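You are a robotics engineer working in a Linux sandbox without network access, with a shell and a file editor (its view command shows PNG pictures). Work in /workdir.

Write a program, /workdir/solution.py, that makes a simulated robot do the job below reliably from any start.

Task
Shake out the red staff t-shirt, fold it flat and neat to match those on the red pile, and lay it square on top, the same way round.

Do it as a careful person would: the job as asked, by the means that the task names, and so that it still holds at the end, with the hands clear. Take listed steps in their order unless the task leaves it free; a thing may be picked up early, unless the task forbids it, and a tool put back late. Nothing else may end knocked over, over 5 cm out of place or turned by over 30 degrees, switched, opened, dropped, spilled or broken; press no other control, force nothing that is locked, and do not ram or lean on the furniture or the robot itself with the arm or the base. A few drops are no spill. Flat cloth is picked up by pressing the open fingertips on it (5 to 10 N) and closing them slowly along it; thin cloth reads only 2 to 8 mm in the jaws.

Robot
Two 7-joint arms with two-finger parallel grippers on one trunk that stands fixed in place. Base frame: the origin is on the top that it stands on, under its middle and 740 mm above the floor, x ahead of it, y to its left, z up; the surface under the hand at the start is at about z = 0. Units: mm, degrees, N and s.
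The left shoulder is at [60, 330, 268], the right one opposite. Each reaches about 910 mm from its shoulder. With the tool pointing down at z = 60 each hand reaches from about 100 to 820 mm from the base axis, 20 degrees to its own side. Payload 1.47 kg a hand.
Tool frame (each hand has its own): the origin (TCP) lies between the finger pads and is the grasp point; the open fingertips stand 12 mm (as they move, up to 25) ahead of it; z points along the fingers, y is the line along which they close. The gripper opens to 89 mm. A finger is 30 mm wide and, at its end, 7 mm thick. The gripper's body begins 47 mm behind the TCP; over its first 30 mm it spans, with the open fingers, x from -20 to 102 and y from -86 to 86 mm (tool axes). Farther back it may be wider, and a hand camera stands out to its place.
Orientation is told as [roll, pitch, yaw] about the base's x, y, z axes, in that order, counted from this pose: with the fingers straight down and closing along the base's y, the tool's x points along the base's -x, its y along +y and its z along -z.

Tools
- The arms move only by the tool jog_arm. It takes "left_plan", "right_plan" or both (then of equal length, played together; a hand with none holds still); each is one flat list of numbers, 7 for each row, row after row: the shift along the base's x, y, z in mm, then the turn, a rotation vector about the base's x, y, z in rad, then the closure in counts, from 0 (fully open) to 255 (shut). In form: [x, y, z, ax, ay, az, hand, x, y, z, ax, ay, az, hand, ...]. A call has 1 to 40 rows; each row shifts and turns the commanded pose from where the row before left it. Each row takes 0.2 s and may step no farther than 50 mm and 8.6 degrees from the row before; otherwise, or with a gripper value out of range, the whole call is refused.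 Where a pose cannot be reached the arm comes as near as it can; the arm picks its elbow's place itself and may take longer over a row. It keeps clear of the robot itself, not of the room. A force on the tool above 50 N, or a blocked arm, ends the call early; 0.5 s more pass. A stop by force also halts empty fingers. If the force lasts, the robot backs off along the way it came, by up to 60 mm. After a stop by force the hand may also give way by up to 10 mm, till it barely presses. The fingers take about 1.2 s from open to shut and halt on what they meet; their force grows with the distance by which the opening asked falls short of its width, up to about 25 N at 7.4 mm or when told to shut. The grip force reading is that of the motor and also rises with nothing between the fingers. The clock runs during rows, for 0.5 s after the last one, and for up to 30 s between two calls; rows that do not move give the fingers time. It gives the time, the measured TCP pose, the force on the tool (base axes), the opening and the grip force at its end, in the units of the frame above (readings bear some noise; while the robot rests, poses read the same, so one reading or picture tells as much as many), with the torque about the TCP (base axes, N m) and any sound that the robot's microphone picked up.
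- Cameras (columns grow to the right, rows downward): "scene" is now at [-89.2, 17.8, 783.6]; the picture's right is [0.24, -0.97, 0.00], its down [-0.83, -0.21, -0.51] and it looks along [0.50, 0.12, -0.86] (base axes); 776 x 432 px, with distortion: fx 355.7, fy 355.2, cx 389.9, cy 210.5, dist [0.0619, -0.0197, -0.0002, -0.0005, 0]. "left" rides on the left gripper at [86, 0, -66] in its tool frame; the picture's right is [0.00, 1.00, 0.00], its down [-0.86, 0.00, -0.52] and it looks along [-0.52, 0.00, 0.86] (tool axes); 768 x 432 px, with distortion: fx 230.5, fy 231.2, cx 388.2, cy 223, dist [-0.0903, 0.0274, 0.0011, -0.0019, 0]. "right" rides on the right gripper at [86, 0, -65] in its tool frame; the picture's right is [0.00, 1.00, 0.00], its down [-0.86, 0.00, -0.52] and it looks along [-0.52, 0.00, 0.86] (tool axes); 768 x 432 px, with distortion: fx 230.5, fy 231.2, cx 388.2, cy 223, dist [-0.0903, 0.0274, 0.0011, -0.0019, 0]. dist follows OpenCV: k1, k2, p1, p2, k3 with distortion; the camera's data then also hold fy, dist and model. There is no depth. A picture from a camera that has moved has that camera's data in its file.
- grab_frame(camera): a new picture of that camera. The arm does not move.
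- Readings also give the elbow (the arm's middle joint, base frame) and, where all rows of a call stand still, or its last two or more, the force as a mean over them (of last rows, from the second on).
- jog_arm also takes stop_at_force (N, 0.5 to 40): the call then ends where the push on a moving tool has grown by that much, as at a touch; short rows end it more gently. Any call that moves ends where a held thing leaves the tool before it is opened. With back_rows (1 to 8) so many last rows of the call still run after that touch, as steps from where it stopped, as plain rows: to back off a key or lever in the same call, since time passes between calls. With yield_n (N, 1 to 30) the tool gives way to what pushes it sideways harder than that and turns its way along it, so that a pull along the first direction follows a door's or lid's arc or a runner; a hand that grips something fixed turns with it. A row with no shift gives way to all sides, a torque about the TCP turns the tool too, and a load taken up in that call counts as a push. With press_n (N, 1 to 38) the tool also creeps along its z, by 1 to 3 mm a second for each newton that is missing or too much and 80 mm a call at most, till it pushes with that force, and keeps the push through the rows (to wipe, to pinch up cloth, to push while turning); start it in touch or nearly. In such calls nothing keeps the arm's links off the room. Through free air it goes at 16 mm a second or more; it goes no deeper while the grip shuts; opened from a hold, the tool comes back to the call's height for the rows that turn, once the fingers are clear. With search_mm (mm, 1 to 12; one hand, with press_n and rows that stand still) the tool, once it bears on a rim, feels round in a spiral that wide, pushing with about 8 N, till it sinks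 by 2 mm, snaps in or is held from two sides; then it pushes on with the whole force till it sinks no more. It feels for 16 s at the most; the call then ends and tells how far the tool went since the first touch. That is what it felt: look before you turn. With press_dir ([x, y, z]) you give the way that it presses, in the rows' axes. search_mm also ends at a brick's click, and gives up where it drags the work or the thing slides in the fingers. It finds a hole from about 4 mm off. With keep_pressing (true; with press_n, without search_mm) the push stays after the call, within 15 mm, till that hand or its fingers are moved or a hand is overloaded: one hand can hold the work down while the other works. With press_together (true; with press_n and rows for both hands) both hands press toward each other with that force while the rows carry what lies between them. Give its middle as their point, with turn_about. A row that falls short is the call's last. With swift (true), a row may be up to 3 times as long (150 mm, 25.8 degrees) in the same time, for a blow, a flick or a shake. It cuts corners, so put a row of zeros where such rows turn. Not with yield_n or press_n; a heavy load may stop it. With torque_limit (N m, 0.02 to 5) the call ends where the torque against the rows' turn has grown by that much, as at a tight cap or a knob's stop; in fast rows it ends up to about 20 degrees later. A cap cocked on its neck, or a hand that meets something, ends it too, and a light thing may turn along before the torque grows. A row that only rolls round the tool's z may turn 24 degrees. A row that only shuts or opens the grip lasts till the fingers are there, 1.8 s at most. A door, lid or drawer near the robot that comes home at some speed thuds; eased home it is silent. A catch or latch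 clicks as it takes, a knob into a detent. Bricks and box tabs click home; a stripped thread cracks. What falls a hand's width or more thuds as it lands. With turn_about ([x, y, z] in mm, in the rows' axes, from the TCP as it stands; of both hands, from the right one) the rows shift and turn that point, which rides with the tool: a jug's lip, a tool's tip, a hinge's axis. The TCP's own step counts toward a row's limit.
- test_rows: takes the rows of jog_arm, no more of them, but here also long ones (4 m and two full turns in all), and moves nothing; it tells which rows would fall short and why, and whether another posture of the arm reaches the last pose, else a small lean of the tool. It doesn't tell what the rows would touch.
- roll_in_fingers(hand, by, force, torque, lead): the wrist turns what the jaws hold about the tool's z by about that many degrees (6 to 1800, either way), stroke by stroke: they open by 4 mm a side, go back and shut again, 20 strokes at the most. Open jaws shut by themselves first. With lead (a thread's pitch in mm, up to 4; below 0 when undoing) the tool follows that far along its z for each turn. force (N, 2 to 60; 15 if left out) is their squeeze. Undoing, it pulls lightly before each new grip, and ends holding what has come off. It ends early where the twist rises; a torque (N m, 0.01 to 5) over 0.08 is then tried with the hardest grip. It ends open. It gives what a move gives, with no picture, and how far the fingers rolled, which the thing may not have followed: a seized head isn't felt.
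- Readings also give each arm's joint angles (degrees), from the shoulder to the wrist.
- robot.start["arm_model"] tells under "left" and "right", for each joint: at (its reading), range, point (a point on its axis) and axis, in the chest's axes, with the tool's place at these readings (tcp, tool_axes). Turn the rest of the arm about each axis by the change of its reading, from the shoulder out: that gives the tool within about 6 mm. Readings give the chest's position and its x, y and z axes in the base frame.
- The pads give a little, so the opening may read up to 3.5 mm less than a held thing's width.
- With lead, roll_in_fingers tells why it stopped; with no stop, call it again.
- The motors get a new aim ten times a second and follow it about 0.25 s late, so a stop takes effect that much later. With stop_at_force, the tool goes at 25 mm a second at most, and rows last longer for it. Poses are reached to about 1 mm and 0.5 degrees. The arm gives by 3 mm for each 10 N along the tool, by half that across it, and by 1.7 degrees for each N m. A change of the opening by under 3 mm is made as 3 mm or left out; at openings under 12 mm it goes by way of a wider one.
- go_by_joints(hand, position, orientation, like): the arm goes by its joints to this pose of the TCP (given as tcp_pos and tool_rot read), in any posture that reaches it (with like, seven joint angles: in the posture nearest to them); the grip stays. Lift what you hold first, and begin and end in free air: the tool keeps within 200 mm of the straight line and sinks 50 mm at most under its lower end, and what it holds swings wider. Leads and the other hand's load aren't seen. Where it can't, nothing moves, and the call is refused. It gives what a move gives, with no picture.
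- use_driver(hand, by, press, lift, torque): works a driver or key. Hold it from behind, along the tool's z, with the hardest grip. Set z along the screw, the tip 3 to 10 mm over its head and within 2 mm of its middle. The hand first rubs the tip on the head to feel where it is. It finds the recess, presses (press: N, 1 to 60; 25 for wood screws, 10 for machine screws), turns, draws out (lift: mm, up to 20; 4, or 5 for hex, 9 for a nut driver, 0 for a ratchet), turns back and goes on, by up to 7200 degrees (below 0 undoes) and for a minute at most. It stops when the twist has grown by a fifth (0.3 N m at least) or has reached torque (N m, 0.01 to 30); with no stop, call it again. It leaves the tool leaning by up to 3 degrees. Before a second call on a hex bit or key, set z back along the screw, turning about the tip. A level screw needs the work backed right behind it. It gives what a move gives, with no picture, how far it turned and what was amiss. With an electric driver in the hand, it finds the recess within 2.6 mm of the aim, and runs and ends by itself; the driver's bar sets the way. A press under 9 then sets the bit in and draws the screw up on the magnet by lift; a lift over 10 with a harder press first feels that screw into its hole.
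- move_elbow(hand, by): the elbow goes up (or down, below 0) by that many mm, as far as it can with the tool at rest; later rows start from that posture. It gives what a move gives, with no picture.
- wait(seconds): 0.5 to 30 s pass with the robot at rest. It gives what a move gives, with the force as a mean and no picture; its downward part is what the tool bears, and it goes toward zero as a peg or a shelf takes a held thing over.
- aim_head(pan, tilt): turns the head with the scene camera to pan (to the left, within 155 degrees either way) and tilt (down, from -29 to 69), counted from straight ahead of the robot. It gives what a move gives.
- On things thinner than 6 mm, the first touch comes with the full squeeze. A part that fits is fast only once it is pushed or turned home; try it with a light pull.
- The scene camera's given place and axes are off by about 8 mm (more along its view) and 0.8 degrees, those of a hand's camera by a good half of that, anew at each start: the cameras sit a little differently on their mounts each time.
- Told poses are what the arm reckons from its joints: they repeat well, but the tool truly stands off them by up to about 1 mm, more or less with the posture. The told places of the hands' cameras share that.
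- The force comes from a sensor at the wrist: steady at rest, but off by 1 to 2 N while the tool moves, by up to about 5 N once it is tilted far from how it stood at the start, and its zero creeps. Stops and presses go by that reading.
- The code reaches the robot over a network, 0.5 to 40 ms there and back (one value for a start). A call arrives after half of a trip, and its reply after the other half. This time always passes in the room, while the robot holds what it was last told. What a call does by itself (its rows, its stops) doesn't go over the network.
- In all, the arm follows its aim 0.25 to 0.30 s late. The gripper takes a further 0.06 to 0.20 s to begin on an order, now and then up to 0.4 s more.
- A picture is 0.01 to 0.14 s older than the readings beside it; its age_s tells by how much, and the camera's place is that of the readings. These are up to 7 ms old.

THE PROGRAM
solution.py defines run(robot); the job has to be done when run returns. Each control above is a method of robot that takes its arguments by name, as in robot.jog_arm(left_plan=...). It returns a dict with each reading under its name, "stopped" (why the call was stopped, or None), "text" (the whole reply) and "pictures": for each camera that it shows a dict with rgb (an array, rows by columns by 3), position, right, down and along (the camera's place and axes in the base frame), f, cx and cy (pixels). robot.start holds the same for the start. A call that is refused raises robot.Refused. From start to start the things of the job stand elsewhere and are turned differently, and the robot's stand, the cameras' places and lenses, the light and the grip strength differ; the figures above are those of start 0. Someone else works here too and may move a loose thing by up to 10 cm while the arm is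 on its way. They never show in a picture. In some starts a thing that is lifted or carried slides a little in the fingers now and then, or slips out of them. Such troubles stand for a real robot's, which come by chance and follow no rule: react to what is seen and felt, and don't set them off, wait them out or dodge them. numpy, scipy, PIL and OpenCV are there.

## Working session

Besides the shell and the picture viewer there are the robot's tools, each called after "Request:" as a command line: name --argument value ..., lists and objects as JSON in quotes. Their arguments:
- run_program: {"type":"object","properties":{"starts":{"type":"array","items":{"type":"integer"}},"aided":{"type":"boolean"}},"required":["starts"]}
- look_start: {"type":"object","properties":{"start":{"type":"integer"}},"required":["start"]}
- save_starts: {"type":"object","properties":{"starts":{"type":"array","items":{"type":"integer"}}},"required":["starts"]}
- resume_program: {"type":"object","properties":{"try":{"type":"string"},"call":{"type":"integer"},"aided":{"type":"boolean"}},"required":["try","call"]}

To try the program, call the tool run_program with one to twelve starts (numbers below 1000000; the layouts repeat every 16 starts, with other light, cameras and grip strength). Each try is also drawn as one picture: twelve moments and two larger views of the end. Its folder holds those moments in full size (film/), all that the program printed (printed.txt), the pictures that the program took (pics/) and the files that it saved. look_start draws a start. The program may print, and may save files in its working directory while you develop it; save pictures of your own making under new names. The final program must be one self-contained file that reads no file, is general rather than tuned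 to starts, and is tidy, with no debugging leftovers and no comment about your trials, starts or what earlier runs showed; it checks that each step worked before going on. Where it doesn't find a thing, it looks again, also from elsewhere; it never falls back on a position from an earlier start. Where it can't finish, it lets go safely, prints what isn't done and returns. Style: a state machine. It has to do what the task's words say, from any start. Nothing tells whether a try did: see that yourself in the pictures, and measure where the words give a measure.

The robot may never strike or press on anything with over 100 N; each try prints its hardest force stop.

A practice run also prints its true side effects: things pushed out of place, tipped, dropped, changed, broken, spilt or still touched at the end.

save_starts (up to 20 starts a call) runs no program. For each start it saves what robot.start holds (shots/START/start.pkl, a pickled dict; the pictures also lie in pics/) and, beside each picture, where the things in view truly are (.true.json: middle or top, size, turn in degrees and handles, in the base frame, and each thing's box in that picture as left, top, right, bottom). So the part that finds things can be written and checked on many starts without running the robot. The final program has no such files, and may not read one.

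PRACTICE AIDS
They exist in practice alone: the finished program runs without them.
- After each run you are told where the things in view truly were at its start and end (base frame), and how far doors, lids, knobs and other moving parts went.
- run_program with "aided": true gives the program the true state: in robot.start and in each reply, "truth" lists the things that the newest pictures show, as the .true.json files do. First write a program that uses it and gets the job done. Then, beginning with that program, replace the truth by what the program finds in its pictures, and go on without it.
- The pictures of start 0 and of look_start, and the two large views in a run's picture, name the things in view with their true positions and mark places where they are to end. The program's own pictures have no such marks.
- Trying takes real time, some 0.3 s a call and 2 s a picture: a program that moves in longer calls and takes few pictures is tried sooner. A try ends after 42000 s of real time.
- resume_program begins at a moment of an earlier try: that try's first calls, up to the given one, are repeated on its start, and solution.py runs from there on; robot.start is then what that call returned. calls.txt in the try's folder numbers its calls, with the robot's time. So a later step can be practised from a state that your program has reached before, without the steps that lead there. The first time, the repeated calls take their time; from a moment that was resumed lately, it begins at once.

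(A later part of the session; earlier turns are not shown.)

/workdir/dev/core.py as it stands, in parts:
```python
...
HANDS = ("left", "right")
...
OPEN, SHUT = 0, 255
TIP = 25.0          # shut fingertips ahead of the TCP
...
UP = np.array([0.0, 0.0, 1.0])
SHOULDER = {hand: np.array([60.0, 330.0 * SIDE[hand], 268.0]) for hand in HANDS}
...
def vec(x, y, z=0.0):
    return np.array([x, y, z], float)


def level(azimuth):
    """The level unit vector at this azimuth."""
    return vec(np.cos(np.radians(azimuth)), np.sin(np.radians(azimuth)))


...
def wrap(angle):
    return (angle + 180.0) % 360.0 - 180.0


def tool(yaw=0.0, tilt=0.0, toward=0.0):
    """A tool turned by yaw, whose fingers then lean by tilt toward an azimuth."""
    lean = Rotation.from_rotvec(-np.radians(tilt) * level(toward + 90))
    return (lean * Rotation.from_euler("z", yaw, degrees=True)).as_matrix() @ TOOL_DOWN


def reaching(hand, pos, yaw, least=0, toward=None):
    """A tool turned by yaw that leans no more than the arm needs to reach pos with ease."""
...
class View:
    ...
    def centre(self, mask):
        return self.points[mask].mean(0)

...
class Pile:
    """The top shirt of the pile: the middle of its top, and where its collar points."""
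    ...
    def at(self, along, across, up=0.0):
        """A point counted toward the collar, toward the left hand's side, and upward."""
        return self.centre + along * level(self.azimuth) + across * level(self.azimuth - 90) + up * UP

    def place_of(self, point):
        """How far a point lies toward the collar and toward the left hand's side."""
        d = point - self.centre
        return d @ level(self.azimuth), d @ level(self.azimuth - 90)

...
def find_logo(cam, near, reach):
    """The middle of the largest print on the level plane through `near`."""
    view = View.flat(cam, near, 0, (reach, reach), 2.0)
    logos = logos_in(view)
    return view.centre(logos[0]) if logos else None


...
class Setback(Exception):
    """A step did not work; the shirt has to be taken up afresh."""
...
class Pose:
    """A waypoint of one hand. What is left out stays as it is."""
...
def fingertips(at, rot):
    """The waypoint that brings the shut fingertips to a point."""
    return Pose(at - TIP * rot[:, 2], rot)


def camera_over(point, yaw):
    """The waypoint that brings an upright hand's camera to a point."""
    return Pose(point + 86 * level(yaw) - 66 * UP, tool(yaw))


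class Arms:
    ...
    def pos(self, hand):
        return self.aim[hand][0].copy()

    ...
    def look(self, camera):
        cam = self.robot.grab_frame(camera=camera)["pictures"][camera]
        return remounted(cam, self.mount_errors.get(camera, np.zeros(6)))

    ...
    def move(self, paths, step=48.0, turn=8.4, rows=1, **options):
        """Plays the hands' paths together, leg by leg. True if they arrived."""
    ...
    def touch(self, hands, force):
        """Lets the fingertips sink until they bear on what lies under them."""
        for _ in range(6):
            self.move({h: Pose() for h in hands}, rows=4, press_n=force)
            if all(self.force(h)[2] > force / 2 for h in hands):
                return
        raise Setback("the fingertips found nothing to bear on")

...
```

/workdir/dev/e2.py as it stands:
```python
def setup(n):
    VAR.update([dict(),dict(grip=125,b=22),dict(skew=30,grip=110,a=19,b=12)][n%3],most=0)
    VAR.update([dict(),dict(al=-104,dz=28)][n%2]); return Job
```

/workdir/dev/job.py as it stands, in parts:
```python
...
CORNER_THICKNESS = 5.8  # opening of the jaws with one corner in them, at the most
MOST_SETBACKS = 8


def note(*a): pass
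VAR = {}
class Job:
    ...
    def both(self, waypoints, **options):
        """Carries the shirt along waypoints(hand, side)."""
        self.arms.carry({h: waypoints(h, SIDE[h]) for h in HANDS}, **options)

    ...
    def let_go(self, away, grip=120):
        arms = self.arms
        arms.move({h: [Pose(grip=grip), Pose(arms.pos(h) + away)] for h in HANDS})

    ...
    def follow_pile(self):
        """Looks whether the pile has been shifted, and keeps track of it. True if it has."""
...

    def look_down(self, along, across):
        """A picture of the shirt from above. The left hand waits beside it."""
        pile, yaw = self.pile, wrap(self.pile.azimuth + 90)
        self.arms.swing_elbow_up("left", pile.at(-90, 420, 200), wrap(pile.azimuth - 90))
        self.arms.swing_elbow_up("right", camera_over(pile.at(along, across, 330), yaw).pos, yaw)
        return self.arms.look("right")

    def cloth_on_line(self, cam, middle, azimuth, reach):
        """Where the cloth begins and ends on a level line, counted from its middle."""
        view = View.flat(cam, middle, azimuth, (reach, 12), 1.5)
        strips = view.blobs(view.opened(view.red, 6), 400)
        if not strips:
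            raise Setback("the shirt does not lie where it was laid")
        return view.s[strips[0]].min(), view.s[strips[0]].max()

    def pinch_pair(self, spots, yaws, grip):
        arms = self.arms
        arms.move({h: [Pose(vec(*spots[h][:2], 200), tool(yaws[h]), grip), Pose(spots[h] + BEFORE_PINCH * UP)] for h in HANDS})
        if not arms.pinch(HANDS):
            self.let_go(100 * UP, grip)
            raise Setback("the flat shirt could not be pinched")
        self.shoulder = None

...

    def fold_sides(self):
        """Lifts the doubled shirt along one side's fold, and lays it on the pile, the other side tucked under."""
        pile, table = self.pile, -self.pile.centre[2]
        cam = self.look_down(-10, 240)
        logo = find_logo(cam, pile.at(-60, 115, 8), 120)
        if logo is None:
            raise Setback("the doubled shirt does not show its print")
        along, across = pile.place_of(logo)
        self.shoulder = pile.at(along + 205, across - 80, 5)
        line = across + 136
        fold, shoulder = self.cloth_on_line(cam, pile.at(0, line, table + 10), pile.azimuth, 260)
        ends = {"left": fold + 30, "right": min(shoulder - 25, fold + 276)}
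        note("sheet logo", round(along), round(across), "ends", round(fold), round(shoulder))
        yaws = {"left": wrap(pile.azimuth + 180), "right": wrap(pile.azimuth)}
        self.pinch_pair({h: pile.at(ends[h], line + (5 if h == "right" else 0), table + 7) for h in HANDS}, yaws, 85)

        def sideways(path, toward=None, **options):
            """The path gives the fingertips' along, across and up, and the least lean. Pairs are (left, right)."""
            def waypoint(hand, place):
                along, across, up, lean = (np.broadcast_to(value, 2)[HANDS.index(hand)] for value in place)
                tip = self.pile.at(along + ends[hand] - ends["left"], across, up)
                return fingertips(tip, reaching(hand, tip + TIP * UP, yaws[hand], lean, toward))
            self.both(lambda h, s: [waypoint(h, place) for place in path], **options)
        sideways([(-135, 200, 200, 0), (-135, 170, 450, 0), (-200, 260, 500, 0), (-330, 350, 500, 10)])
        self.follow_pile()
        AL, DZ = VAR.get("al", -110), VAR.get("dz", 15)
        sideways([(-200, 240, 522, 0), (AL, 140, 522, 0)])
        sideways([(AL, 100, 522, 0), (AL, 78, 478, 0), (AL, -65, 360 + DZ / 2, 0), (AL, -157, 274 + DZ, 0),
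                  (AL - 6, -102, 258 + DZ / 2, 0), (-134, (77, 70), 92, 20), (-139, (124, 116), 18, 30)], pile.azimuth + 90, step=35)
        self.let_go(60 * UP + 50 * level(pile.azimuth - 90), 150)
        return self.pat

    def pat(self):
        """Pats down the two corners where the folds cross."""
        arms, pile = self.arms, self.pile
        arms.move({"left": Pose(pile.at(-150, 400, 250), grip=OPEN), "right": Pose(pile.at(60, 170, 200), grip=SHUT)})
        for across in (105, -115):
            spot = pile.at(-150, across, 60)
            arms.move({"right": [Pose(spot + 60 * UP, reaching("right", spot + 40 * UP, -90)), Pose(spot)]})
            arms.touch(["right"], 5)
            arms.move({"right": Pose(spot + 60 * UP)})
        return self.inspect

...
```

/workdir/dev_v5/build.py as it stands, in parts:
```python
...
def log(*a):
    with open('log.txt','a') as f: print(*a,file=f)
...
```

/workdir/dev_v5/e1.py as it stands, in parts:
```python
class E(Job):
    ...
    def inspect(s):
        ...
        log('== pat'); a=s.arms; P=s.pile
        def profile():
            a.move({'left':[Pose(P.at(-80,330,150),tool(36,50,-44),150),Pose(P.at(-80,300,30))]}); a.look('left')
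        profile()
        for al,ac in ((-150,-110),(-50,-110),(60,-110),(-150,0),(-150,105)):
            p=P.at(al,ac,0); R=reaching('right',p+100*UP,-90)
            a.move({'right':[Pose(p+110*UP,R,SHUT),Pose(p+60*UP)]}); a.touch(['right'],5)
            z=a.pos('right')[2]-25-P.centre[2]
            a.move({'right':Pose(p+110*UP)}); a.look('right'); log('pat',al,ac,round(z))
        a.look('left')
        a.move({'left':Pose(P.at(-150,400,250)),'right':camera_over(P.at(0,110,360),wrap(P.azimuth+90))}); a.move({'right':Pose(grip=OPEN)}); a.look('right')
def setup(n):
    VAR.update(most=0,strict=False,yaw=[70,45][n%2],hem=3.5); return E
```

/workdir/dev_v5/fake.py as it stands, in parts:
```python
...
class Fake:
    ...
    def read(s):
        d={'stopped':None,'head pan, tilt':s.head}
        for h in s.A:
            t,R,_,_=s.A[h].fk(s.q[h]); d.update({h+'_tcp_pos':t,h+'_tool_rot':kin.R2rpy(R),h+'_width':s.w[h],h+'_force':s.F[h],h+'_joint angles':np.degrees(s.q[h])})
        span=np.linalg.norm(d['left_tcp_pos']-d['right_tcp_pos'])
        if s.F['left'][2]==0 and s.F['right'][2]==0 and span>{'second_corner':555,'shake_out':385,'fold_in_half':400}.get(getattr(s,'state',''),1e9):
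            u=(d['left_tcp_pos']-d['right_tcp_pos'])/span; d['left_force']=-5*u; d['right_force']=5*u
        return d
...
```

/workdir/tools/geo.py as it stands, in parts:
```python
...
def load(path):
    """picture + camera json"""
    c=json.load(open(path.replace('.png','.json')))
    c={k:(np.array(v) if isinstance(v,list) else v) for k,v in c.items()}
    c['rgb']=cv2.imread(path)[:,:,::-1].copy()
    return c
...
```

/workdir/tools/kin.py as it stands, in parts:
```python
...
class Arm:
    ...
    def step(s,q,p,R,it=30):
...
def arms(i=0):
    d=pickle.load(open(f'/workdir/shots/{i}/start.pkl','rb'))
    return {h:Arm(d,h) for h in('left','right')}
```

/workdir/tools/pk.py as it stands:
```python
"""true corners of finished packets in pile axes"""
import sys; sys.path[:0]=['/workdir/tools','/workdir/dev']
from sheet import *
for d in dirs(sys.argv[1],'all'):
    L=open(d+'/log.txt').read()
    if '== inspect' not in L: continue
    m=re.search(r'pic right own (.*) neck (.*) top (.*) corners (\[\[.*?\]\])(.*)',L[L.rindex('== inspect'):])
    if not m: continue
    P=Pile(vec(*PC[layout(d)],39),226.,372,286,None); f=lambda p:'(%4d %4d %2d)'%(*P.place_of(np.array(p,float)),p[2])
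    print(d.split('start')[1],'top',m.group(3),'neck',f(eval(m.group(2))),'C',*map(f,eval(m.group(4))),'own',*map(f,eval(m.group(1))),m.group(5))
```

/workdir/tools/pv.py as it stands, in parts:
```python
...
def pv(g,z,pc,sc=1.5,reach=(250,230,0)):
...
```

View /workdir/viz/b.png

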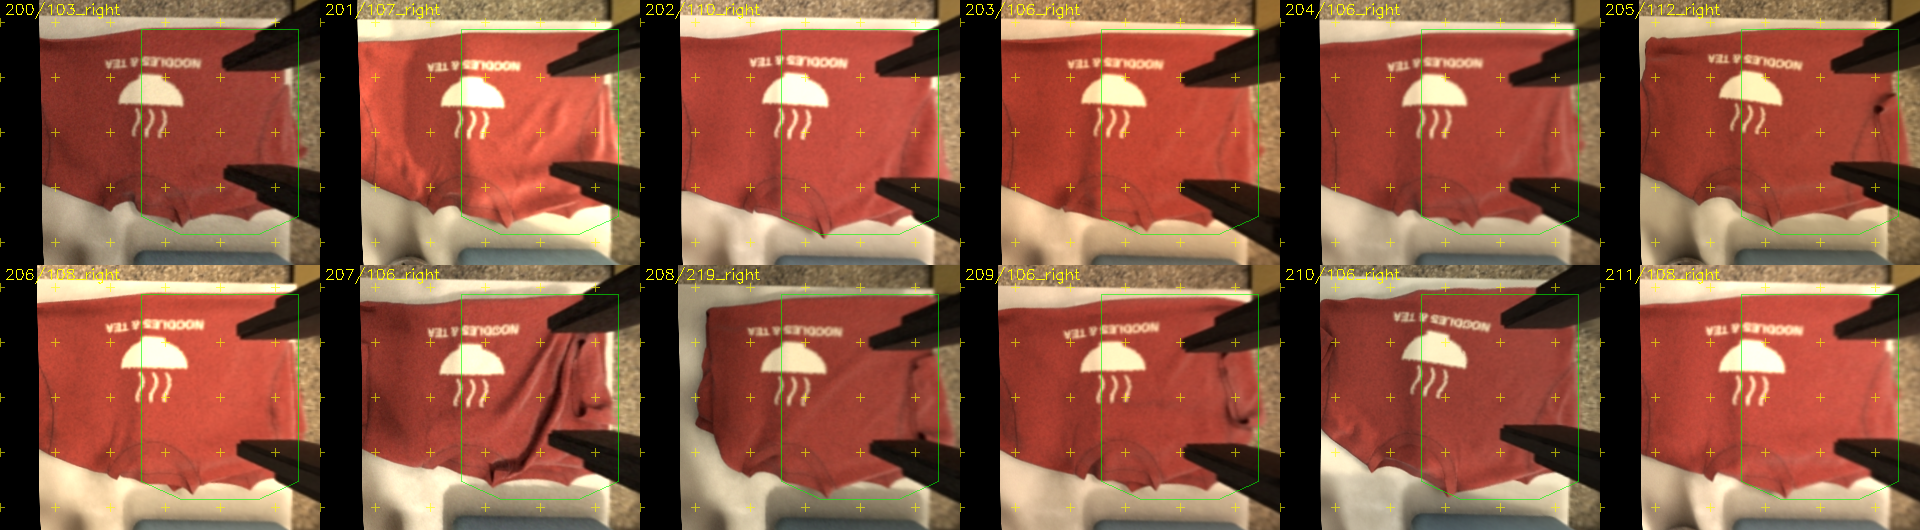

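View /workdir/viz/a.png

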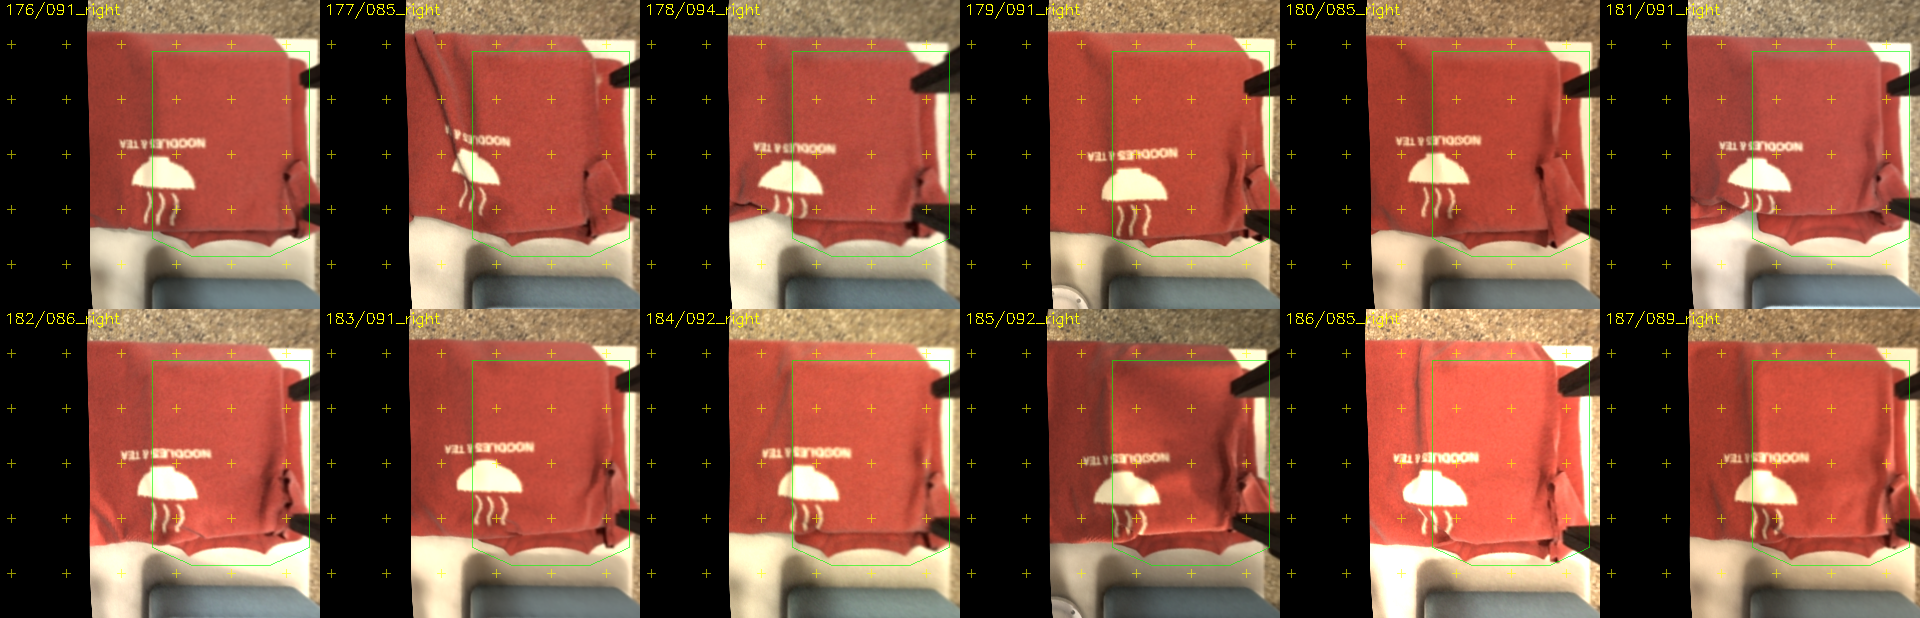

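```bash
cd /workdir && cat > dev/t10.py <<'E'
import sys; sys.path[:0]=['/workdir/tools','/workdir/dev']
from core import *
PC={'A':(538,-194),'B':(574,-229),'C':(538,-265),'D':(467,-265),'E':(503,-229)}
for l in PC:
    P=Pile(vec(*PC[l],37),226.,350,277,None); out=[]
    for al,ac,up in [(-110,100,522),(-110,78,478),(-110,-65,367),(-110,-157,289),(-116,-102,265),(-134,77,92),(-139,124,18)]:
        t=[]
        for h,yaw,o in (('left',46,0),('right',-134,246)):
            tip=P.at(al+o,ac,up); R=reaching(h,tip+TIP*UP,yaw,0,P.azimuth+90); t.append(round(np.degrees(np.arccos(-R[2,2]))))
        out.append(t)
    print(l,out)
E
python dev/build.py dev dev/e2.py && python dev/t10.py; for r in 025 028 029; do python tools/pk.py $r | cut -c1-110; echo; done
```

```text
A [[42, 12], [38, 0], [50, 0], [78, 0], [50, 0], [0, 0], [0, 0]]
B [[50, 14], [46, 0], [68, 0], [78, 0], [78, 0], [6, 0], [0, 0]]
C [[48, 6], [46, 0], [66, 0], [78, 0], [76, 0], [6, 0], [0, 0]]
D [[42, 0], [38, 0], [50, 0], [78, 0], [48, 0], [0, 0], [0, 0]]
E [[42, 2], [38, 0], [50, 0], [78, 0], [48, 0], [0, 0], [0, 0]]
160 top 76.0 neck ( 169   10 42) C (-172  132 47) ( 155  137 55) ( 166 -122 57) (-179 -124 63) own ( 127  -64 
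161 top 97.0 neck ( 183   27 41) C (-177  125 49) ( 165  137 43) ( 176 -142 35) (-177 -123 78) own (  28   54 
162 top 77.0 neck ( 171   12 41) C (-177  134 57) ( 162  137 52) ( 159 -130 51) (-181 -114 69) own ( 126  -49 
163 top 85.0 neck ( 172   16 41) C (-176  124 62) ( 149  146 40) ( 175 -112 53) (-181 -110 56) own (  28   42 
166 top 88.0 neck ( 176    5 41) C (-174  133 51) ( 162  144 51) ( 166 -120 60) (-176 -114 69) own (  86  -28 
167 top 81.0 neck ( 167    6 41) C (-173  135 48) ( 162  136 58) ( 158 -133 46) (-185 -105 67) own ( 105  -17 
169 top 86.0 neck ( 172   10 41) C ( 163  132 65) ( 163 -121 52) (-138 -150 66) (-183  133 59) own (  99  -16 
170 top 82.0 neck ( 157   -1 41) C (-167  134 51) ( 144  142 56) ( 147 -119 53) (-185 -111 67) own (  97    3 
173 top 86.0 neck ( 161    5 41) C (-174  134 47) ( 151  136 57) ( 152 -135 53) (-182 -115 65) own (  90   -2 
174 top 76.0 neck ( 177   16 41) C (-158  138 68) ( 165  130 59) ( 165 -137 55) (-168 -122 58) own ( 142  -41 
175 top 82.0 neck ( 178   10 41) C (-162  127 53) ( 164  138 61) ( 172 -141 51) (-166 -124 67) own ( 127  -14 

160 top 83.0 neck ( 171    0 41) C (-180  132 57) ( 144  151 58) ( 166 -132 56) (-177 -113 56) own ( 128   -6 
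161 top 85.0 neck ( 164   24 41) C (-169  133 63) ( 145  143 62) ( 154 -129 55) (-183 -118 64) own ( 103  -19 
162 top 90.0 neck ( 154    1 41) C (-180  135 50) ( 139  138 65) ( 143 -138 47) (-186 -109 84) own ( 107  -22 
163 top 91.0 neck ( 169   14 41) C ( 145  155 59) ( 164 -119 53) (-167 -130 73) (-176  131 59) own ( 111    1 
166 top 77.0 neck ( 166    9 41) C (-177  132 54) ( 145  153 47) ( 159 -123 56) (-186 -119 59) own ( 104   -7 
167 top 88.0 neck ( 149   40 41) C (-179  134 52) ( 135  144 61) ( 152 -127 57) (-171 -128 70) own ( 102  -10 
169 top 89.0 neck ( 163    7 41) C (-175  132 60) ( 146  140 56) ( 156 -133 42) (-188 -108 67) own ( 100    0 
170 top 84.0 neck ( 168   24 41) C (-177  141 51) ( 178  104 37) ( 172 -108 57) (-167 -111 60) own (  73   62 
172 top 89.0 neck ( 165   14 41) C (-177  129 52) ( 147  145 60) ( 159 -127 44) (-186 -112 64) own (  85   24 
175 top 88.0 neck ( 160    2 41) C (-172  132 57) ( 143  142 66) ( 157 -126 52) (-188 -112 69) own (  98   -1 
```

```bash
cd /workdir && cat tools/kin.py | head -70; cat > dev/t10.py <<'E'
import sys; sys.path[:0]=['/workdir/tools','/workdir/dev']
from core import *
import kin
A=kin.arms(0)
PC={'A':(538,-194),'B':(574,-229),'C':(538,-265),'D':(467,-265),'E':(503,-229)}
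for l in 'ABC':
    P=Pile(vec(*PC[l],37),226.,350,277,None)
    for al,ac,up in [(-110,-65,367),(-110,-157,289),(-116,-102,265)]:
        t=[]
        for tilt in (30,40,50,60,70,78):
            R=tool(46,tilt,P.azimuth+90); p=P.at(al,ac,up)-TIP*R[:,2]
            q,a,b=A['left'].step(np.radians([38,2,0,76,0,61,-95]),p,R,it=300)
            d=p-SHOULDER['left']; w=d-247*R[:,2]; ax=w@R[:,2]; L=np.hypot(ax,np.linalg.norm(w-ax*R[:,2])-76)
            t.append('%d:L%d e%.0f q4=%.0f q6=%.0f'%(tilt,L,a,np.degrees(q[3]),np.degrees(q[5])))
        print(l,ac,*t,sep=' | ')
E
python dev/t10.py
```

```text
import numpy as np, pickle
from scipy.spatial.transform import Rotation as Rot
from scipy.optimize import least_squares
R0=np.diag([-1.,1,-1])
def rpy2R(r): return Rot.from_euler('xyz',r,degrees=True).as_matrix()@R0
def R2rpy(R): return Rot.from_matrix(R@R0.T).as_euler('xyz',degrees=True)
def frame(z,x=None,y=None):
    z=np.array(z,float); z/=np.linalg.norm(z)
    if x is not None:
        x=np.array(x,float); x=x-z*(x@z); x/=np.linalg.norm(x); y=np.cross(z,x)
    else:
        y=np.array(y,float); y=y-z*(y@z); y/=np.linalg.norm(y); x=np.cross(y,z)
    return np.stack([x,y,z],1)
def rod(a,t):
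    K=np.array([[0,-a[2],a[1]],[a[2],0,-a[0]],[-a[1],a[0],0]])
    return np.eye(3)+np.sin(t)*K+(1-np.cos(t))*K@K
class Arm:
    def __init__(s,start,h):
        m=start['arm_model'][h]; c=np.array(start['chest position'])
        s.q0=np.radians(m['at']); s.lim=np.radians(m['range']); s.P=np.array(m['point'])+c
        s.A=np.array(m['axis']); s.A/=np.linalg.norm(s.A,axis=1,keepdims=True)
        s.tcp=np.array(m['tcp'])+c; s.R=np.array(m['tool_axes']).T
    def fk(s,q):
        R=np.eye(3); t=np.zeros(3); P=[];A=[]
        for i in range(7):
            P.append(R@s.P[i]+t); A.append(R@s.A[i])
            Q=rod(s.A[i],q[i]-s.q0[i]); t=t+R@(s.P[i]-Q@s.P[i]); R=R@Q
        return R@s.tcp+t,R@s.R,np.array(P),np.array(A)
    def step(s,q,p,R,it=30):
        q=q.copy()
        for _ in range(it):
            t,Q,P,A=s.fk(q)
            e=np.r_[(p-t)/300,Rot.from_matrix(R@Q.T).as_rotvec()]
            if np.linalg.norm(e)<1e-3: break
            J=np.vstack([np.cross(A,t-P).T/300,A.T])
            n=np.linalg.norm(e)
            if n>0.3: e*=0.3/n
            free=np.ones(7)
            for _ in range(3):
                Jf=J*free
                d=Jf.T@np.linalg.solve(Jf@Jf.T+2e-3*np.eye(6),e)
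                bad=((q+d<s.lim[:,0])|(q+d>s.lim[:,1]))&(free>0)
                if not bad.any(): break
                free[bad]=0
            q=np.clip(q+d,s.lim[:,0],s.lim[:,1])
        t,Q,P,A=s.fk(q)
        return q,np.linalg.norm(p-t),np.degrees(Rot.from_matrix(R@Q.T).magnitude())
    def track(s,q,p,R):
        t,Q,_,_=s.fk(q); p=np.array(p,float); rv=Rot.from_matrix(R@Q.T).as_rotvec()
        n=int(max(np.linalg.norm(p-t)/40,np.linalg.norm(rv)/0.14))+1; worst=(0,0)
        for i in range(1,n+1):
            q,a,b=s.step(q,t+(p-t)*i/n,Rot.from_rotvec(rv*i/n).as_matrix()@Q)
            worst=(max(worst[0],a),max(worst[1],b))
        return q,worst
def arms(i=0):
    d=pickle.load(open(f'/workdir/shots/{i}/start.pkl','rb'))
    return {h:Arm(d,h) for h in('left','right')}
A | -65 | 30:L664 e17 q4=9 q6=83 | 40:L618 e0 q4=58 q6=50 | 50:L577 e0 q4=77 q6=29 | 60:L543 e0 q4=89 q6=10 | 70:L519 e0 q4=96 q6=-8 | 78:L508 e0 q4=100 q6=-22
A | -157 | 30:L713 e44 q4=34 q6=56 | 40:L671 e16 q4=30 q6=50 | 50:L635 e0 q4=47 q6=33 | 60:L607 e0 q4=64 q6=11 | 70:L591 e0 q4=71 q6=-7 | 78:L586 e0 q4=73 q6=-19
A | -102 | 30:L654 e3 q4=23 q6=68 | 40:L612 e0 q4=62 q6=38 | 50:L576 e0 q4=78 q6=18 | 60:L550 e0 q4=87 q6=-0 | 70:L534 e0 q4=91 q6=-18 | 78:L531 e0 q4=93 q6=-30
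B | -65 | 30:L707 e43 q4=44 q6=58 | 40:L662 e14 q4=16 q6=67 | 50:L622 e0 q4=56 q6=36 | 60:L589 e0 q4=72 q6=16 | 70:L566 e0 q4=81 q6=-2 | 78:L556 e0 q4=84 q6=-16
B | -157 | 30:L760 e82 q4=43 q6=45 | 40:L718 e59 q4=43 q6=38 | 50:L683 e30 q4=34 q6=33 | 60:L656 e9 q4=15 q6=32 | 70:L641 e0 q4=40 q6=7 | 78:L636 e0 q4=45 q6=-6
B | -102 | 30:L701 e42 q4=45 q6=50 | 40:L659 e12 q4=32 q6=50 | 50:L624 e0 q4=54 q6=27 | 60:L599 e0 q4=68 q6=7 | 70:L584 e0 q4=74 q6=-10 | 78:L581 e0 q4=76 q6=-22
C | -65 | 30:L704 e43 q4=46 q6=57 | 40:L659 e10 q4=15 q6=67 | 50:L618 e0 q4=58 q6=35 | 60:L586 e0 q4=74 q6=15 | 70:L563 e0 q4=83 q6=-4 | 78:L553 e0 q4=86 q6=-17
C | -157 | 30:L756 e74 q4=33 q6=51 | 40:L715 e58 q4=45 q6=37 | 50:L679 e29 q4=37 q6=32 | 60:L653 e5 q4=27 q6=27 | 70:L637 e0 q4=44 q6=5 | 78:L633 e0 q4=48 q6=-9
C | -102 | 30:L697 e31 q4=25 q6=61 | 40:L655 e6 q4=18 q6=56 | 50:L620 e0 q4=57 q6=26 | 60:L595 e0 q4=70 q6=6 | 70:L580 e0 q4=76 q6=-11 | 78:L577 e0 q4=77 q6=-24
```

```bash
cd /workdir && cp -r dev dev_v6 && python - <<'E'
s=open('dev/job.py').read()
a=s.index('    def fold_sides(self):'); b=s.index('    def pat(self):')
new='''    def fold_sides(self):
        """Lifts the doubled shirt along the line of its near side's fold, so that this side falls behind."""
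        pile, table = self.pile, -self.pile.centre[2]
        cam = self.look_down(-10, 240)
        logo = find_logo(cam, pile.at(-60, 115, 8), 120)
        if logo is None:
            raise Setback("the doubled shirt does not show its print")
        along, across = pile.place_of(logo)
        self.shoulder = pile.at(along + 205, across - 80, 5)
        line = across + 136
        fold, shoulder = self.cloth_on_line(cam, pile.at(0, line, table + 10), pile.azimuth, 260)
        note("sheet logo", round(along), round(across), "ends", round(fold), round(shoulder))
        self.span = min(shoulder - fold - 55, 246)
        self.pinch_pair({"left": pile.at(fold + 30, line, table + 7), "right": pile.at(fold + 30 + self.span, line + 5, table + 7)},
                        {h: self.yaw_in_file(h) for h in HANDS}, 85)
        self.in_file([(-135, 200, 200, 0), (-135, 170, 450, 0), (-200, 260, 500, 0), (-330, 350, 500, 10)])
        self.follow_pile()
        return self.lay_on_pile

    def lay_on_pile(self):
        """Draws the lower side across the pile and turns back over it, so that it lies tucked under."""
        self.in_file([(-200, 240, 522, 0), (-110, 140, 522, 0)])
        self.in_file(VAR.get("path", LAY), self.pile.azimuth + 90, step=35)
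        self.let_go(60 * UP + 50 * level(self.pile.azimuth - 90), 150)
        return self.pat

'''
s=s[:a]+new+s[b:]
s=s.replace('''    def look_down(self, along, across):''','''    def yaw_in_file(self, hand):
        return wrap(self.pile.azimuth + (180 if hand == "left" else 0))

    def in_file(self, path, toward=None, **options):
        """Carries the shirt with the left hand at the folded end and the right one at the shoulder.

        The path gives the left fingertips' along, across and up, and the least lean. Pairs are (left, right).
        """
        def waypoint(hand, place):
            along, across, up, lean = (np.broadcast_to(value, 2)[HANDS.index(hand)] for value in place)
            tip = self.pile.at(along + (self.span if hand == "right" else 0), across, up)
            return fingertips(tip, reaching(hand, tip + TIP * UP, self.yaw_in_file(hand), int(lean), toward))
        self.both(lambda h, s: [waypoint(h, place) for place in path], **options)

    def look_down(self, along, across):''')
s=s.replace('''MOST_SETBACKS = 8
''','''MOST_SETBACKS = 8
LAY = [(-110, 100, 522, 0), (-110, 78, 478, 0), (-110, -65, 367, 0), (-110, -157, 289, 0),
       (-116, -102, 265, 0), (-134, (77, 70), 92, 20), (-139, (124, 116), 18, 30)]
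''')
open('dev/job.py','w').write(s)
E
cat > dev/e3.py <<'E'
# resume of the side lay: pile from the source try, variant from a counter
def L(dl=(0,0,0),lean=(0,0,0),al=-110,ac=(-65,-157,-102),up=(367,289,265)):
    mid=[(a,c,(u+d,u),k) for a,c,u,d,k in zip((al,al,al-6),ac,up,dl,lean)]
    return [(al,100,522,0),(al,78,478,0),*mid,(-134,(77,70),92,20),(-139,(124,116),18,30)]
VARIANTS=[dict(path=L()),dict(path=L(dl=(-15,-15,-15))),dict(path=L(lean=(66,78,76)))]
class E(Job):
    def run(s):
        import json
        src=json.load(open('/workdir/dev/src.json'))
        s.pile=Pile(np.array(src['c']),src['az'],src['l'],src['w'],np.array(src['logo']))
        s.span=246; s.arms.grip={h:SHUT for h in HANDS}
        s.arms.mount_errors['right']=np.array(src['err'])/[57,57,57,1,1,1]
        k=int(open('/workdir/dev/counter').read()); open('/workdir/dev/counter','w').write(str(k+1))
        VAR.update(VARIANTS[k]); log('var',k,VAR)
        s.lay_on_pile(); log('== inspect'); a=s.arms; P=s.pile
        a.move({"left": Pose(P.at(-150, 400, 250), grip=OPEN), "right": [Pose(P.at(60, 170, 200), grip=OPEN)]})
        a.move({"right": camera_over(P.at(0,110,360), wrap(P.azimuth+90))}); a.look('right')
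def setup(n): return E
E
cat > tools/src.py <<'E'
import sys,re,json
L=open(sys.argv[1]+'/log.txt').read(); m=[l for l in L.splitlines() if l.startswith('pile')][-1]
n=[float(x) for x in re.findall(r'-?\d+\.\d*',m)]
json.dump(dict(c=n[:3],az=n[3],l=n[4],w=n[5],logo=n[6:9],err=n[9:15]),open('/workdir/dev/src.json','w')); print(n)
open('/workdir/dev/counter','w').write('0')
E
python tools/src.py runs/030_start178; python dev/build.py dev dev/e3.py; python dev/fake.py | tail -12
```

```text
[542.5178833, -260.12863159, 36.4, 226.40830993652344, 344.7413330078125, 272.6664733886719, 591.41405367, -209.62983695, 36.4, -0.26, 0.19, 0.02, 0.37, 6.8, 1.07]
spread         left  | e  0 z525 q1  15 m 49/4 | e  0 z515 q1  15 m 57/4 | e  0 z524 q1  15 m 53/4 | e  0 z498 q1  16 m 42/4 | e  0 z511 q1  15 m 45/4
spread         right | e  0 z390 q1  31 m 27/7 | e  0 z368 q1  31 m 23/7 | e  0 z403 q1  31 m 19/7 | e  0 z420 q1  32 m 19/7 | e  0 z411 q1  32 m 23/7
fold_in_half   left  | e  0 z545 q1  53 m 35/4 | e  0 z535 q1  57 m 43/4 | e  0 z537 q1  65 m 42/4 | e  0 z544 q1  72 m 34/4 | e  0 z542 q1  63 m 34/4
fold_in_half   right | e  0 z389 q1  23 m 31/7 | e  0 z400 q1  18 m 26/7 | e  0 z410 q1  15 m 21/7 | e  0 z484 q1  18 m 22/7 | e  0 z448 q1  21 m 27/7
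fold_sides     left  | e  0 z529 q1  47 m 35/4 | e  0 z509 q1  42 m 43/4 | e  0 z512 q1  50 m 42/4 | e  0 z531 q1  65 m 35/4 | e  0 z531 q1  57 m 34/4
fold_sides     right | e  0 z545 q1  33 m 21/4 | e  0 z549 q1  27 m 21/4 | e  0 z519 q1  25 m 12/4 | e  0 z460 q1  29 m  3/4 | e  0 z515 q1  31 m 12/4
lay_on_pile    left  | e  0 z415 q1  55 m 33/7 | e  0 z348 q1  48 m 44/7 | e  0 z355 q1  50 m 50/4 | e  0 z426 q1  68 m 39/4 | e  0 z424 q1  60 m 41/4
lay_on_pile    right | e  0 z555 q1  27 m 24/4 | e  0 z539 q1  23 m 25/4 | e  0 z534 q1  13 m 14/4 | e  0 z484 q1  23 m  2/4 | e  0 z533 q1  18 m 14/4
pat            left  | e  0 z478 q1  47 m 21/4 | e  0 z518 q1  42 m 27/4 | e  0 z508 q1  44 m 25/4 | e  0 z443 q1  69 m 19/4 | e  0 z456 q1  58 m 19/4
pat            right | e  0 z431 q1  20 m 29/4 | e  0 z425 q1  16 m 28/4 | e  0 z431 q1  10 m 18/4 | e  0 z485 q1  22 m 11/4 | e  0 z451 q1  18 m 19/4
inspect        right | e  0 z449 q1  32 m  2/7 | e  0 z444 q1  30 m  0/7 | e  0 z447 q1  29 m  0/7 | e  0 z502 q1  35 m  3/7 | e  0 z468 q1  32 m  2/7
inspect        left  | e  0 z473 q1  38 m 18/7 | e  0 z484 q1  37 m 17/7 | e  0 z476 q1  44 m 22/7 | e  0 z419 q1  71 m 19/4 | e  0 z448 q1  53 m 19/4
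```

Request:
resume_program --try "030_start178" --call 99 --aided true

```text
start 178: the program ran to its end; ended at 190 s after 6 calls; force stops 0; side effects: none; picture: runs/031_start178/film.png
truly, at the start (base frame, mm): red staff t-shirt middle [337.0, 5.0, 46.0], its own corners (two of the hem, then the upper outer ends) [[350.0, -101.0, 2.0], [349.0, -64.0, 1.0], [420.0, -58.0, 30.0], [408.0, -65.0, 4.0]], the middle of its top edge [327.0, 66.0, 80.0], 12% lying open; folded staff t-shirt middle [538.0, -265.0, 29.0], turned 136.0 degrees; folded staff t-shirt middle [537.0, -272.0, 9.0], turned 134.0 degrees
truly, at the end (base frame, mm): red staff t-shirt middle [555.0, -245.0, 52.0], its own corners (two of the hem, then the upper outer ends) [[501.0, -331.0, 47.0], [401.0, -282.0, 53.0], [502.0, -310.0, 53.0], [484.0, -238.0, 40.0]], the middle of its top edge [443.0, -395.0, 41.0], 30% lying open; folded staff t-shirt middle [538.0, -265.0, 29.0], turned 136.0 degrees; folded staff t-shirt middle [537.0, -272.0, 9.0], turned 134.0 degrees
```

Request:
resume_program --try "030_start178" --call 99 --aided true

```text
start 178: the program ran to its end; ended at 191 s after 6 calls; force stops 0; side effects: none; picture: runs/032_start178/film.png
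truly, at the start (base frame, mm): red staff t-shirt middle [337.0, 5.0, 46.0], its own corners (two of the hem, then the upper outer ends) [[350.0, -101.0, 2.0], [349.0, -64.0, 1.0], [420.0, -58.0, 30.0], [408.0, -65.0, 4.0]], the middle of its top edge [327.0, 66.0, 80.0], 12% lying open; folded staff t-shirt middle [538.0, -265.0, 29.0], turned 136.0 degrees; folded staff t-shirt middle [537.0, -272.0, 9.0], turned 134.0 degrees
truly, at the end (base frame, mm): red staff t-shirt middle [545.0, -249.0, 54.0], its own corners (two of the hem, then the upper outer ends) [[480.0, -338.0, 43.0], [398.0, -277.0, 52.0], [487.0, -311.0, 47.0], [472.0, -239.0, 40.0]], the middle of its top edge [427.0, -392.0, 41.0], 29% lying open; folded staff t-shirt middle [538.0, -265.0, 29.0], turned 136.0 degrees; folded staff t-shirt middle [537.0, -272.0, 9.0], turned 134.0 degrees
```

Request:
resume_program --try "030_start178" --call 99 --aided true

```text
start 178: the program ran to its end; ended at 190 s after 6 calls; force stops 0; side effects: none; picture: runs/033_start178/film.png
truly, at the start (base frame, mm): red staff t-shirt middle [337.0, 5.0, 46.0], its own corners (two of the hem, then the upper outer ends) [[350.0, -101.0, 2.0], [349.0, -64.0, 1.0], [420.0, -58.0, 30.0], [408.0, -65.0, 4.0]], the middle of its top edge [327.0, 66.0, 80.0], 12% lying open; folded staff t-shirt middle [538.0, -265.0, 29.0], turned 136.0 degrees; folded staff t-shirt middle [537.0, -272.0, 9.0], turned 134.0 degrees
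truly, at the end (base frame, mm): red staff t-shirt middle [551.0, -250.0, 53.0], its own corners (two of the hem, then the upper outer ends) [[494.0, -337.0, 44.0], [403.0, -283.0, 55.0], [496.0, -318.0, 56.0], [479.0, -238.0, 40.0]], the middle of its top edge [433.0, -394.0, 41.0], 30% lying open; folded staff t-shirt middle [538.0, -265.0, 29.0], turned 136.0 degrees; folded staff t-shirt middle [537.0, -272.0, 9.0], turned 134.0 degrees
```

```bash
cd /workdir; cat > tools/res.sh <<'E'
#!/bin/bash
# res.sh LAYOUT run... : packets of resumed tries
l=$1; shift; f=""
for r in "$@"; do python tools/pk.py $r | cut -c1-100; f="$f $(ls runs/${r}_start*/pics/*right.png | tail -1)"; done
python tools/pv.py viz/c.png 5 60 $l 0.9 230,200,10 $f
E
bash tools/res.sh C 031 032 033; cat runs/033_start178/log.txt | cut -c1-250
```

```text
178 top 76.0 neck ( 159  -21 41) C (-179  137 57) ( 151  134 52) ( 144 -148 43) (-206 -116 62) own (
178 top 102.0 neck ( 168   -8 41) C (-179  134 55) ( 153  141 56) ( 160 -137 50) (-161 -122 77) own 
178 top 97.0 neck ( 165  -14 41) C (-178  136 56) ( 153  138 56) ( 156 -141 52) (-175 -129 75) own (
(415, 1805, 3)
var {}
var 2 {'path': [(-110, 100, 522, 0), (-110, 78, 478, 0), (-110, -65, (367, 367), 66), (-110, -157, (289, 289), 78), (-116, -102, (265, 265), 76), (-134, (77, 70), 92, 20), (-139, (124, 116), 18, 30)]}
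jog t=176.4 L[504, -72, 577][-42, -1, 47] F[0.2, 2.3, 1.0] w6.5 R[347, -262, 583][1, 2, -133] F[-0.3, 0.2, -0.5] w5.6 
    q [40, 2, 2, 76, 0, 61, -92] [10, -15, 2, 69, 1, 124, -34]
jog t=182.5 L[540, -64, 78][-30, 0, 46] F[0.2, 1.7, 2.5] w6.5 R[375, -248, 76][30, 0, -133] F[-0.7, -1.1, 2.4] w5.6 
    q [33, 28, 6, 120, -1, 2, -95] [1, -15, 25, 164, -52, 28, 26]
jog t=185.1 L[503, -30, 136][-30, 0, 46] F[0.4, 2.0, 1.4] w36.4 R[340, -215, 136][30, 0, -134] F[-0.6, -0.7, 0.6] w36.4 
    q [28, 13, 11, 130, 2, 7, -97] [18, -30, 23, 164, -28, 43, 12]
== inspect
jog t=187.6 L[356, 125, 287][-30, 0, 46] F[0.3, 1.8, 1.2] w88.7 R[378, -186, 236][30, 0, -133] F[-0.5, -0.1, 0.6] w88.4 
    q [26, -46, 6, 156, 16, 42, -112] [19, -30, 20, 147, -24, 58, 2]
jog t=190.5 L[356, 124, 287][-30, 0, 46] F[0.3, 2.0, 1.2] w88.7 R[526, -244, 329][0, 0, -44] F[-0.3, 0.3, 0.1] w88.4 
    q [26, -46, 6, 156, 16, 42, -112] [31, -1, -21, 102, 0, 79, -126]
  pic right own [[494, -337, 44], [403, -283, 55], [496, -318, 56], [479, -238, 40]] neck [433, -394, 41] top 97.0 corners [[564, -42, 56], [332, -279, 56], [531, -476, 52], [753, -229, 75]] open 0.3 centre [551.0, -250.0, 53.0]
```

View /workdir/viz/c.png

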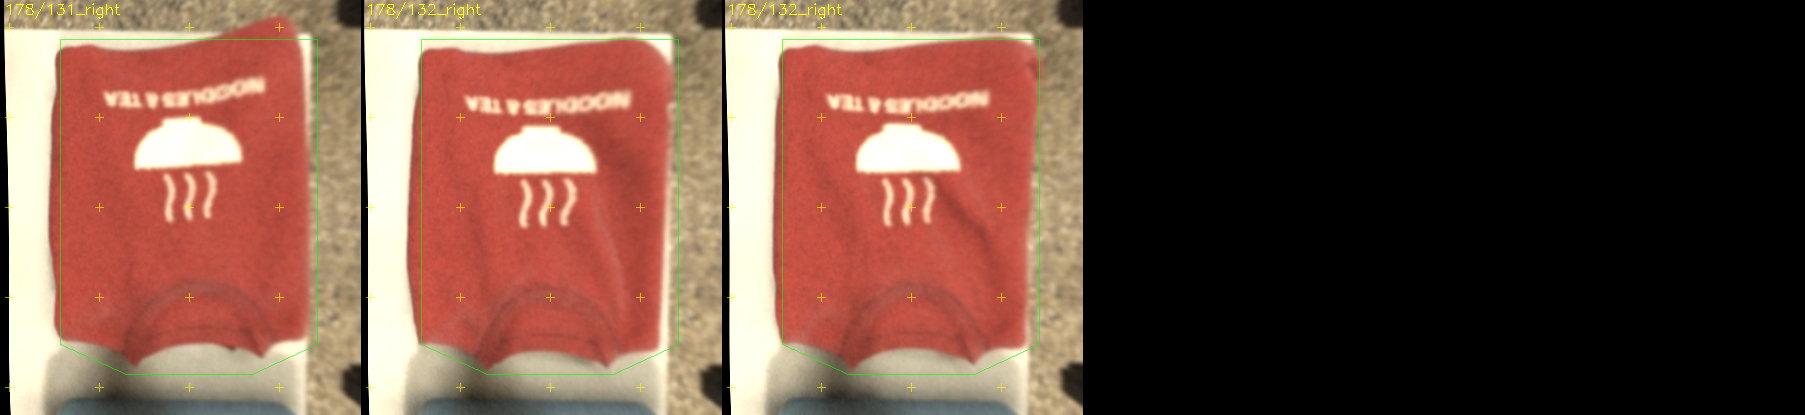

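```bash
cd /workdir && python - <<'E'
s=open('dev/e3.py').read()
s=s.replace("VARIANTS=[dict(path=L()),dict(path=L(dl=(-15,-15,-15))),dict(path=L(lean=(66,78,76)))]",
"VARIANTS=[dict(path=L(lean=(66,78,76),al=-104),pats=[(-150,-115,5),(-150,-115,12),(-70,-120,8),(20,-120,8),(110,-115,8),(-150,105,8),(120,110,8),(-160,0,8)])]")
s=s.replace('''        a.move({"right": camera_over(P.at(0,110,360)''','''        def profile():
            a.move({'left':[Pose(P.at(-80,330,150),tool(36,50,-44),150),Pose(P.at(-80,300,30))]}); a.look('left')
            a.move({'left':[Pose(P.at(-330,250,100),tool(-60,55,P.azimuth+10)),Pose(P.at(-290,30,20),tool(-134+360,60,P.azimuth))]}) if 0 else None
        if VAR.get('pats'): profile()
        for al,ac,f in VAR.get('pats',[]):
            p=P.at(al,ac,0); R=reaching('right',p+100*UP,-90)
            a.move({'right':[Pose(p+100*UP,R,SHUT),Pose(p+48*UP)]}); a.touch(['right'],f)
            z=a.pos('right')[2]-25-P.centre[2]
            a.move({'right':Pose(p+100*UP)}); log('pat',al,ac,f,round(z)); a.look('left')
        a.move({"left": Pose(P.at(-150, 400, 250), grip=OPEN), "right": Pose(grip=OPEN)})
        a.move({"right": camera_over(P.at(0,110,360)''')
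open('dev/e3.py','w').write(s)
E
echo 0 > dev/counter; python dev/build.py dev dev/e3.py
```

```text
(no output)
```

Request:
resume_program --try "030_start178" --call 99 --aided true

```text
start 178: the program ran to its end; ended at 234 s after 46 calls; force stops 0; side effects: none; picture: runs/034_start178/film.png
truly, at the start (base frame, mm): red staff t-shirt middle [337.0, 5.0, 46.0], its own corners (two of the hem, then the upper outer ends) [[350.0, -101.0, 2.0], [349.0, -64.0, 1.0], [420.0, -58.0, 30.0], [408.0, -65.0, 4.0]], the middle of its top edge [327.0, 66.0, 80.0], 12% lying open; folded staff t-shirt middle [538.0, -265.0, 29.0], turned 136.0 degrees; folded staff t-shirt middle [537.0, -272.0, 9.0], turned 134.0 degrees
truly, at the end (base frame, mm): red staff t-shirt middle [550.0, -253.0, 51.0], its own corners (two of the hem, then the upper outer ends) [[491.0, -341.0, 44.0], [404.0, -281.0, 52.0], [499.0, -328.0, 55.0], [475.0, -243.0, 40.0]], the middle of its top edge [429.0, -394.0, 41.0], 30% lying open; folded staff t-shirt middle [538.0, -265.0, 29.0], turned 136.0 degrees; folded staff t-shirt middle [537.0, -272.0, 9.0], turned 134.0 degrees
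```

```bash
cd /workdir; grep -E "^pat|pic" runs/034_start178/log.txt | sed 's/own .* neck/neck/' | cut -c1-150; python tools/pk.py 034 | cut -c1-100; python - <<'E'
import cv2,glob,numpy as np
f=sorted(glob.glob('/workdir/runs/034_start178/pics/*left.png'))
f=[x for x in f]; print(f)
ims=[cv2.imread(x) for x in (f[-9],f[-7],f[-1])]
im=cv2.imread(sorted(glob.glob('/workdir/runs/034_start178/pics/*right.png'))[-1])
cv2.imwrite('/workdir/viz/a.png',np.vstack([np.hstack(ims[:2]),np.hstack([ims[2],im])]))
E
```

```text
  pic left neck [428, -394, 41] top 97.0 corners [[564, -42, 53], [330, -277, 58], [523, -475, 56], [748, -252, 68]] open 0.29 centre [549.0, -252.0, 
pat -150 -115 5 9
  pic left neck [428, -394, 41] top 88.0 corners [[564, -42, 53], [330, -277, 58], [524, -476, 54], [748, -253, 54]] open 0.3 centre [550.0, -252.0, 5
pat -150 -115 12 7
  pic left neck [428, -394, 41] top 87.0 corners [[564, -42, 53], [330, -277, 58], [525, -477, 53], [748, -253, 51]] open 0.3 centre [550.0, -253.0, 5
pat -70 -120 8 11
  pic left neck [428, -394, 41] top 84.0 corners [[565, -42, 54], [330, -277, 58], [525, -478, 51], [750, -242, 52]] open 0.3 centre [550.0, -253.0, 5
pat 20 -120 8 10
  pic left neck [429, -394, 41] top 84.0 corners [[565, -42, 54], [330, -277, 58], [527, -478, 51], [750, -242, 52]] open 0.3 centre [550.0, -253.0, 5
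pat 110 -115 8 9
  pic left neck [428, -394, 41] top 84.0 corners [[565, -42, 54], [330, -277, 58], [527, -478, 48], [750, -242, 52]] open 0.3 centre [550.0, -253.0, 5
pat -150 105 8 13
  pic left neck [428, -394, 41] top 84.0 corners [[566, -42, 52], [330, -277, 58], [527, -478, 48], [750, -242, 52]] open 0.3 centre [550.0, -253.0, 5
pat 120 110 8 8
  pic left neck [429, -394, 41] top 84.0 corners [[566, -42, 52], [324, -267, 53], [527, -478, 48], [750, -242, 52]] open 0.3 centre [550.0, -253.0, 5
pat -160 0 8 5
  pic left neck [429, -394, 41] top 84.0 corners [[566, -42, 52], [324, -267, 53], [527, -478, 48], [750, -242, 52]] open 0.3 centre [550.0, -253.0, 5
  pic right neck [429, -394, 41] top 84.0 corners [[566, -42, 52], [324, -267, 53], [527, -478, 48], [750, -242, 52]] open 0.3 centre [550.0, -253.0, 
178 top 84.0 neck ( 168  -11 41) C (-179  134 52) ( 150  152 53) ( 160 -140 48) (-163 -136 52) own (
['/workdir/runs/034_start178/pics/132_left.png', '/workdir/runs/034_start178/pics/139_left.png', '/workdir/runs/034_start178/pics/143_left.png', '/workdir/runs/034_start178/pics/148_left.png', '/workdir/runs/034_start178/pics/153_left.png', '/workdir/runs/034_start178/pics/157_left.png', '/workdir/runs/034_start178/pics/162_left.png', '/workdir/runs/034_start178/pics/167_left.png', '/workdir/runs/034_start178/pics/173_left.png']
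```

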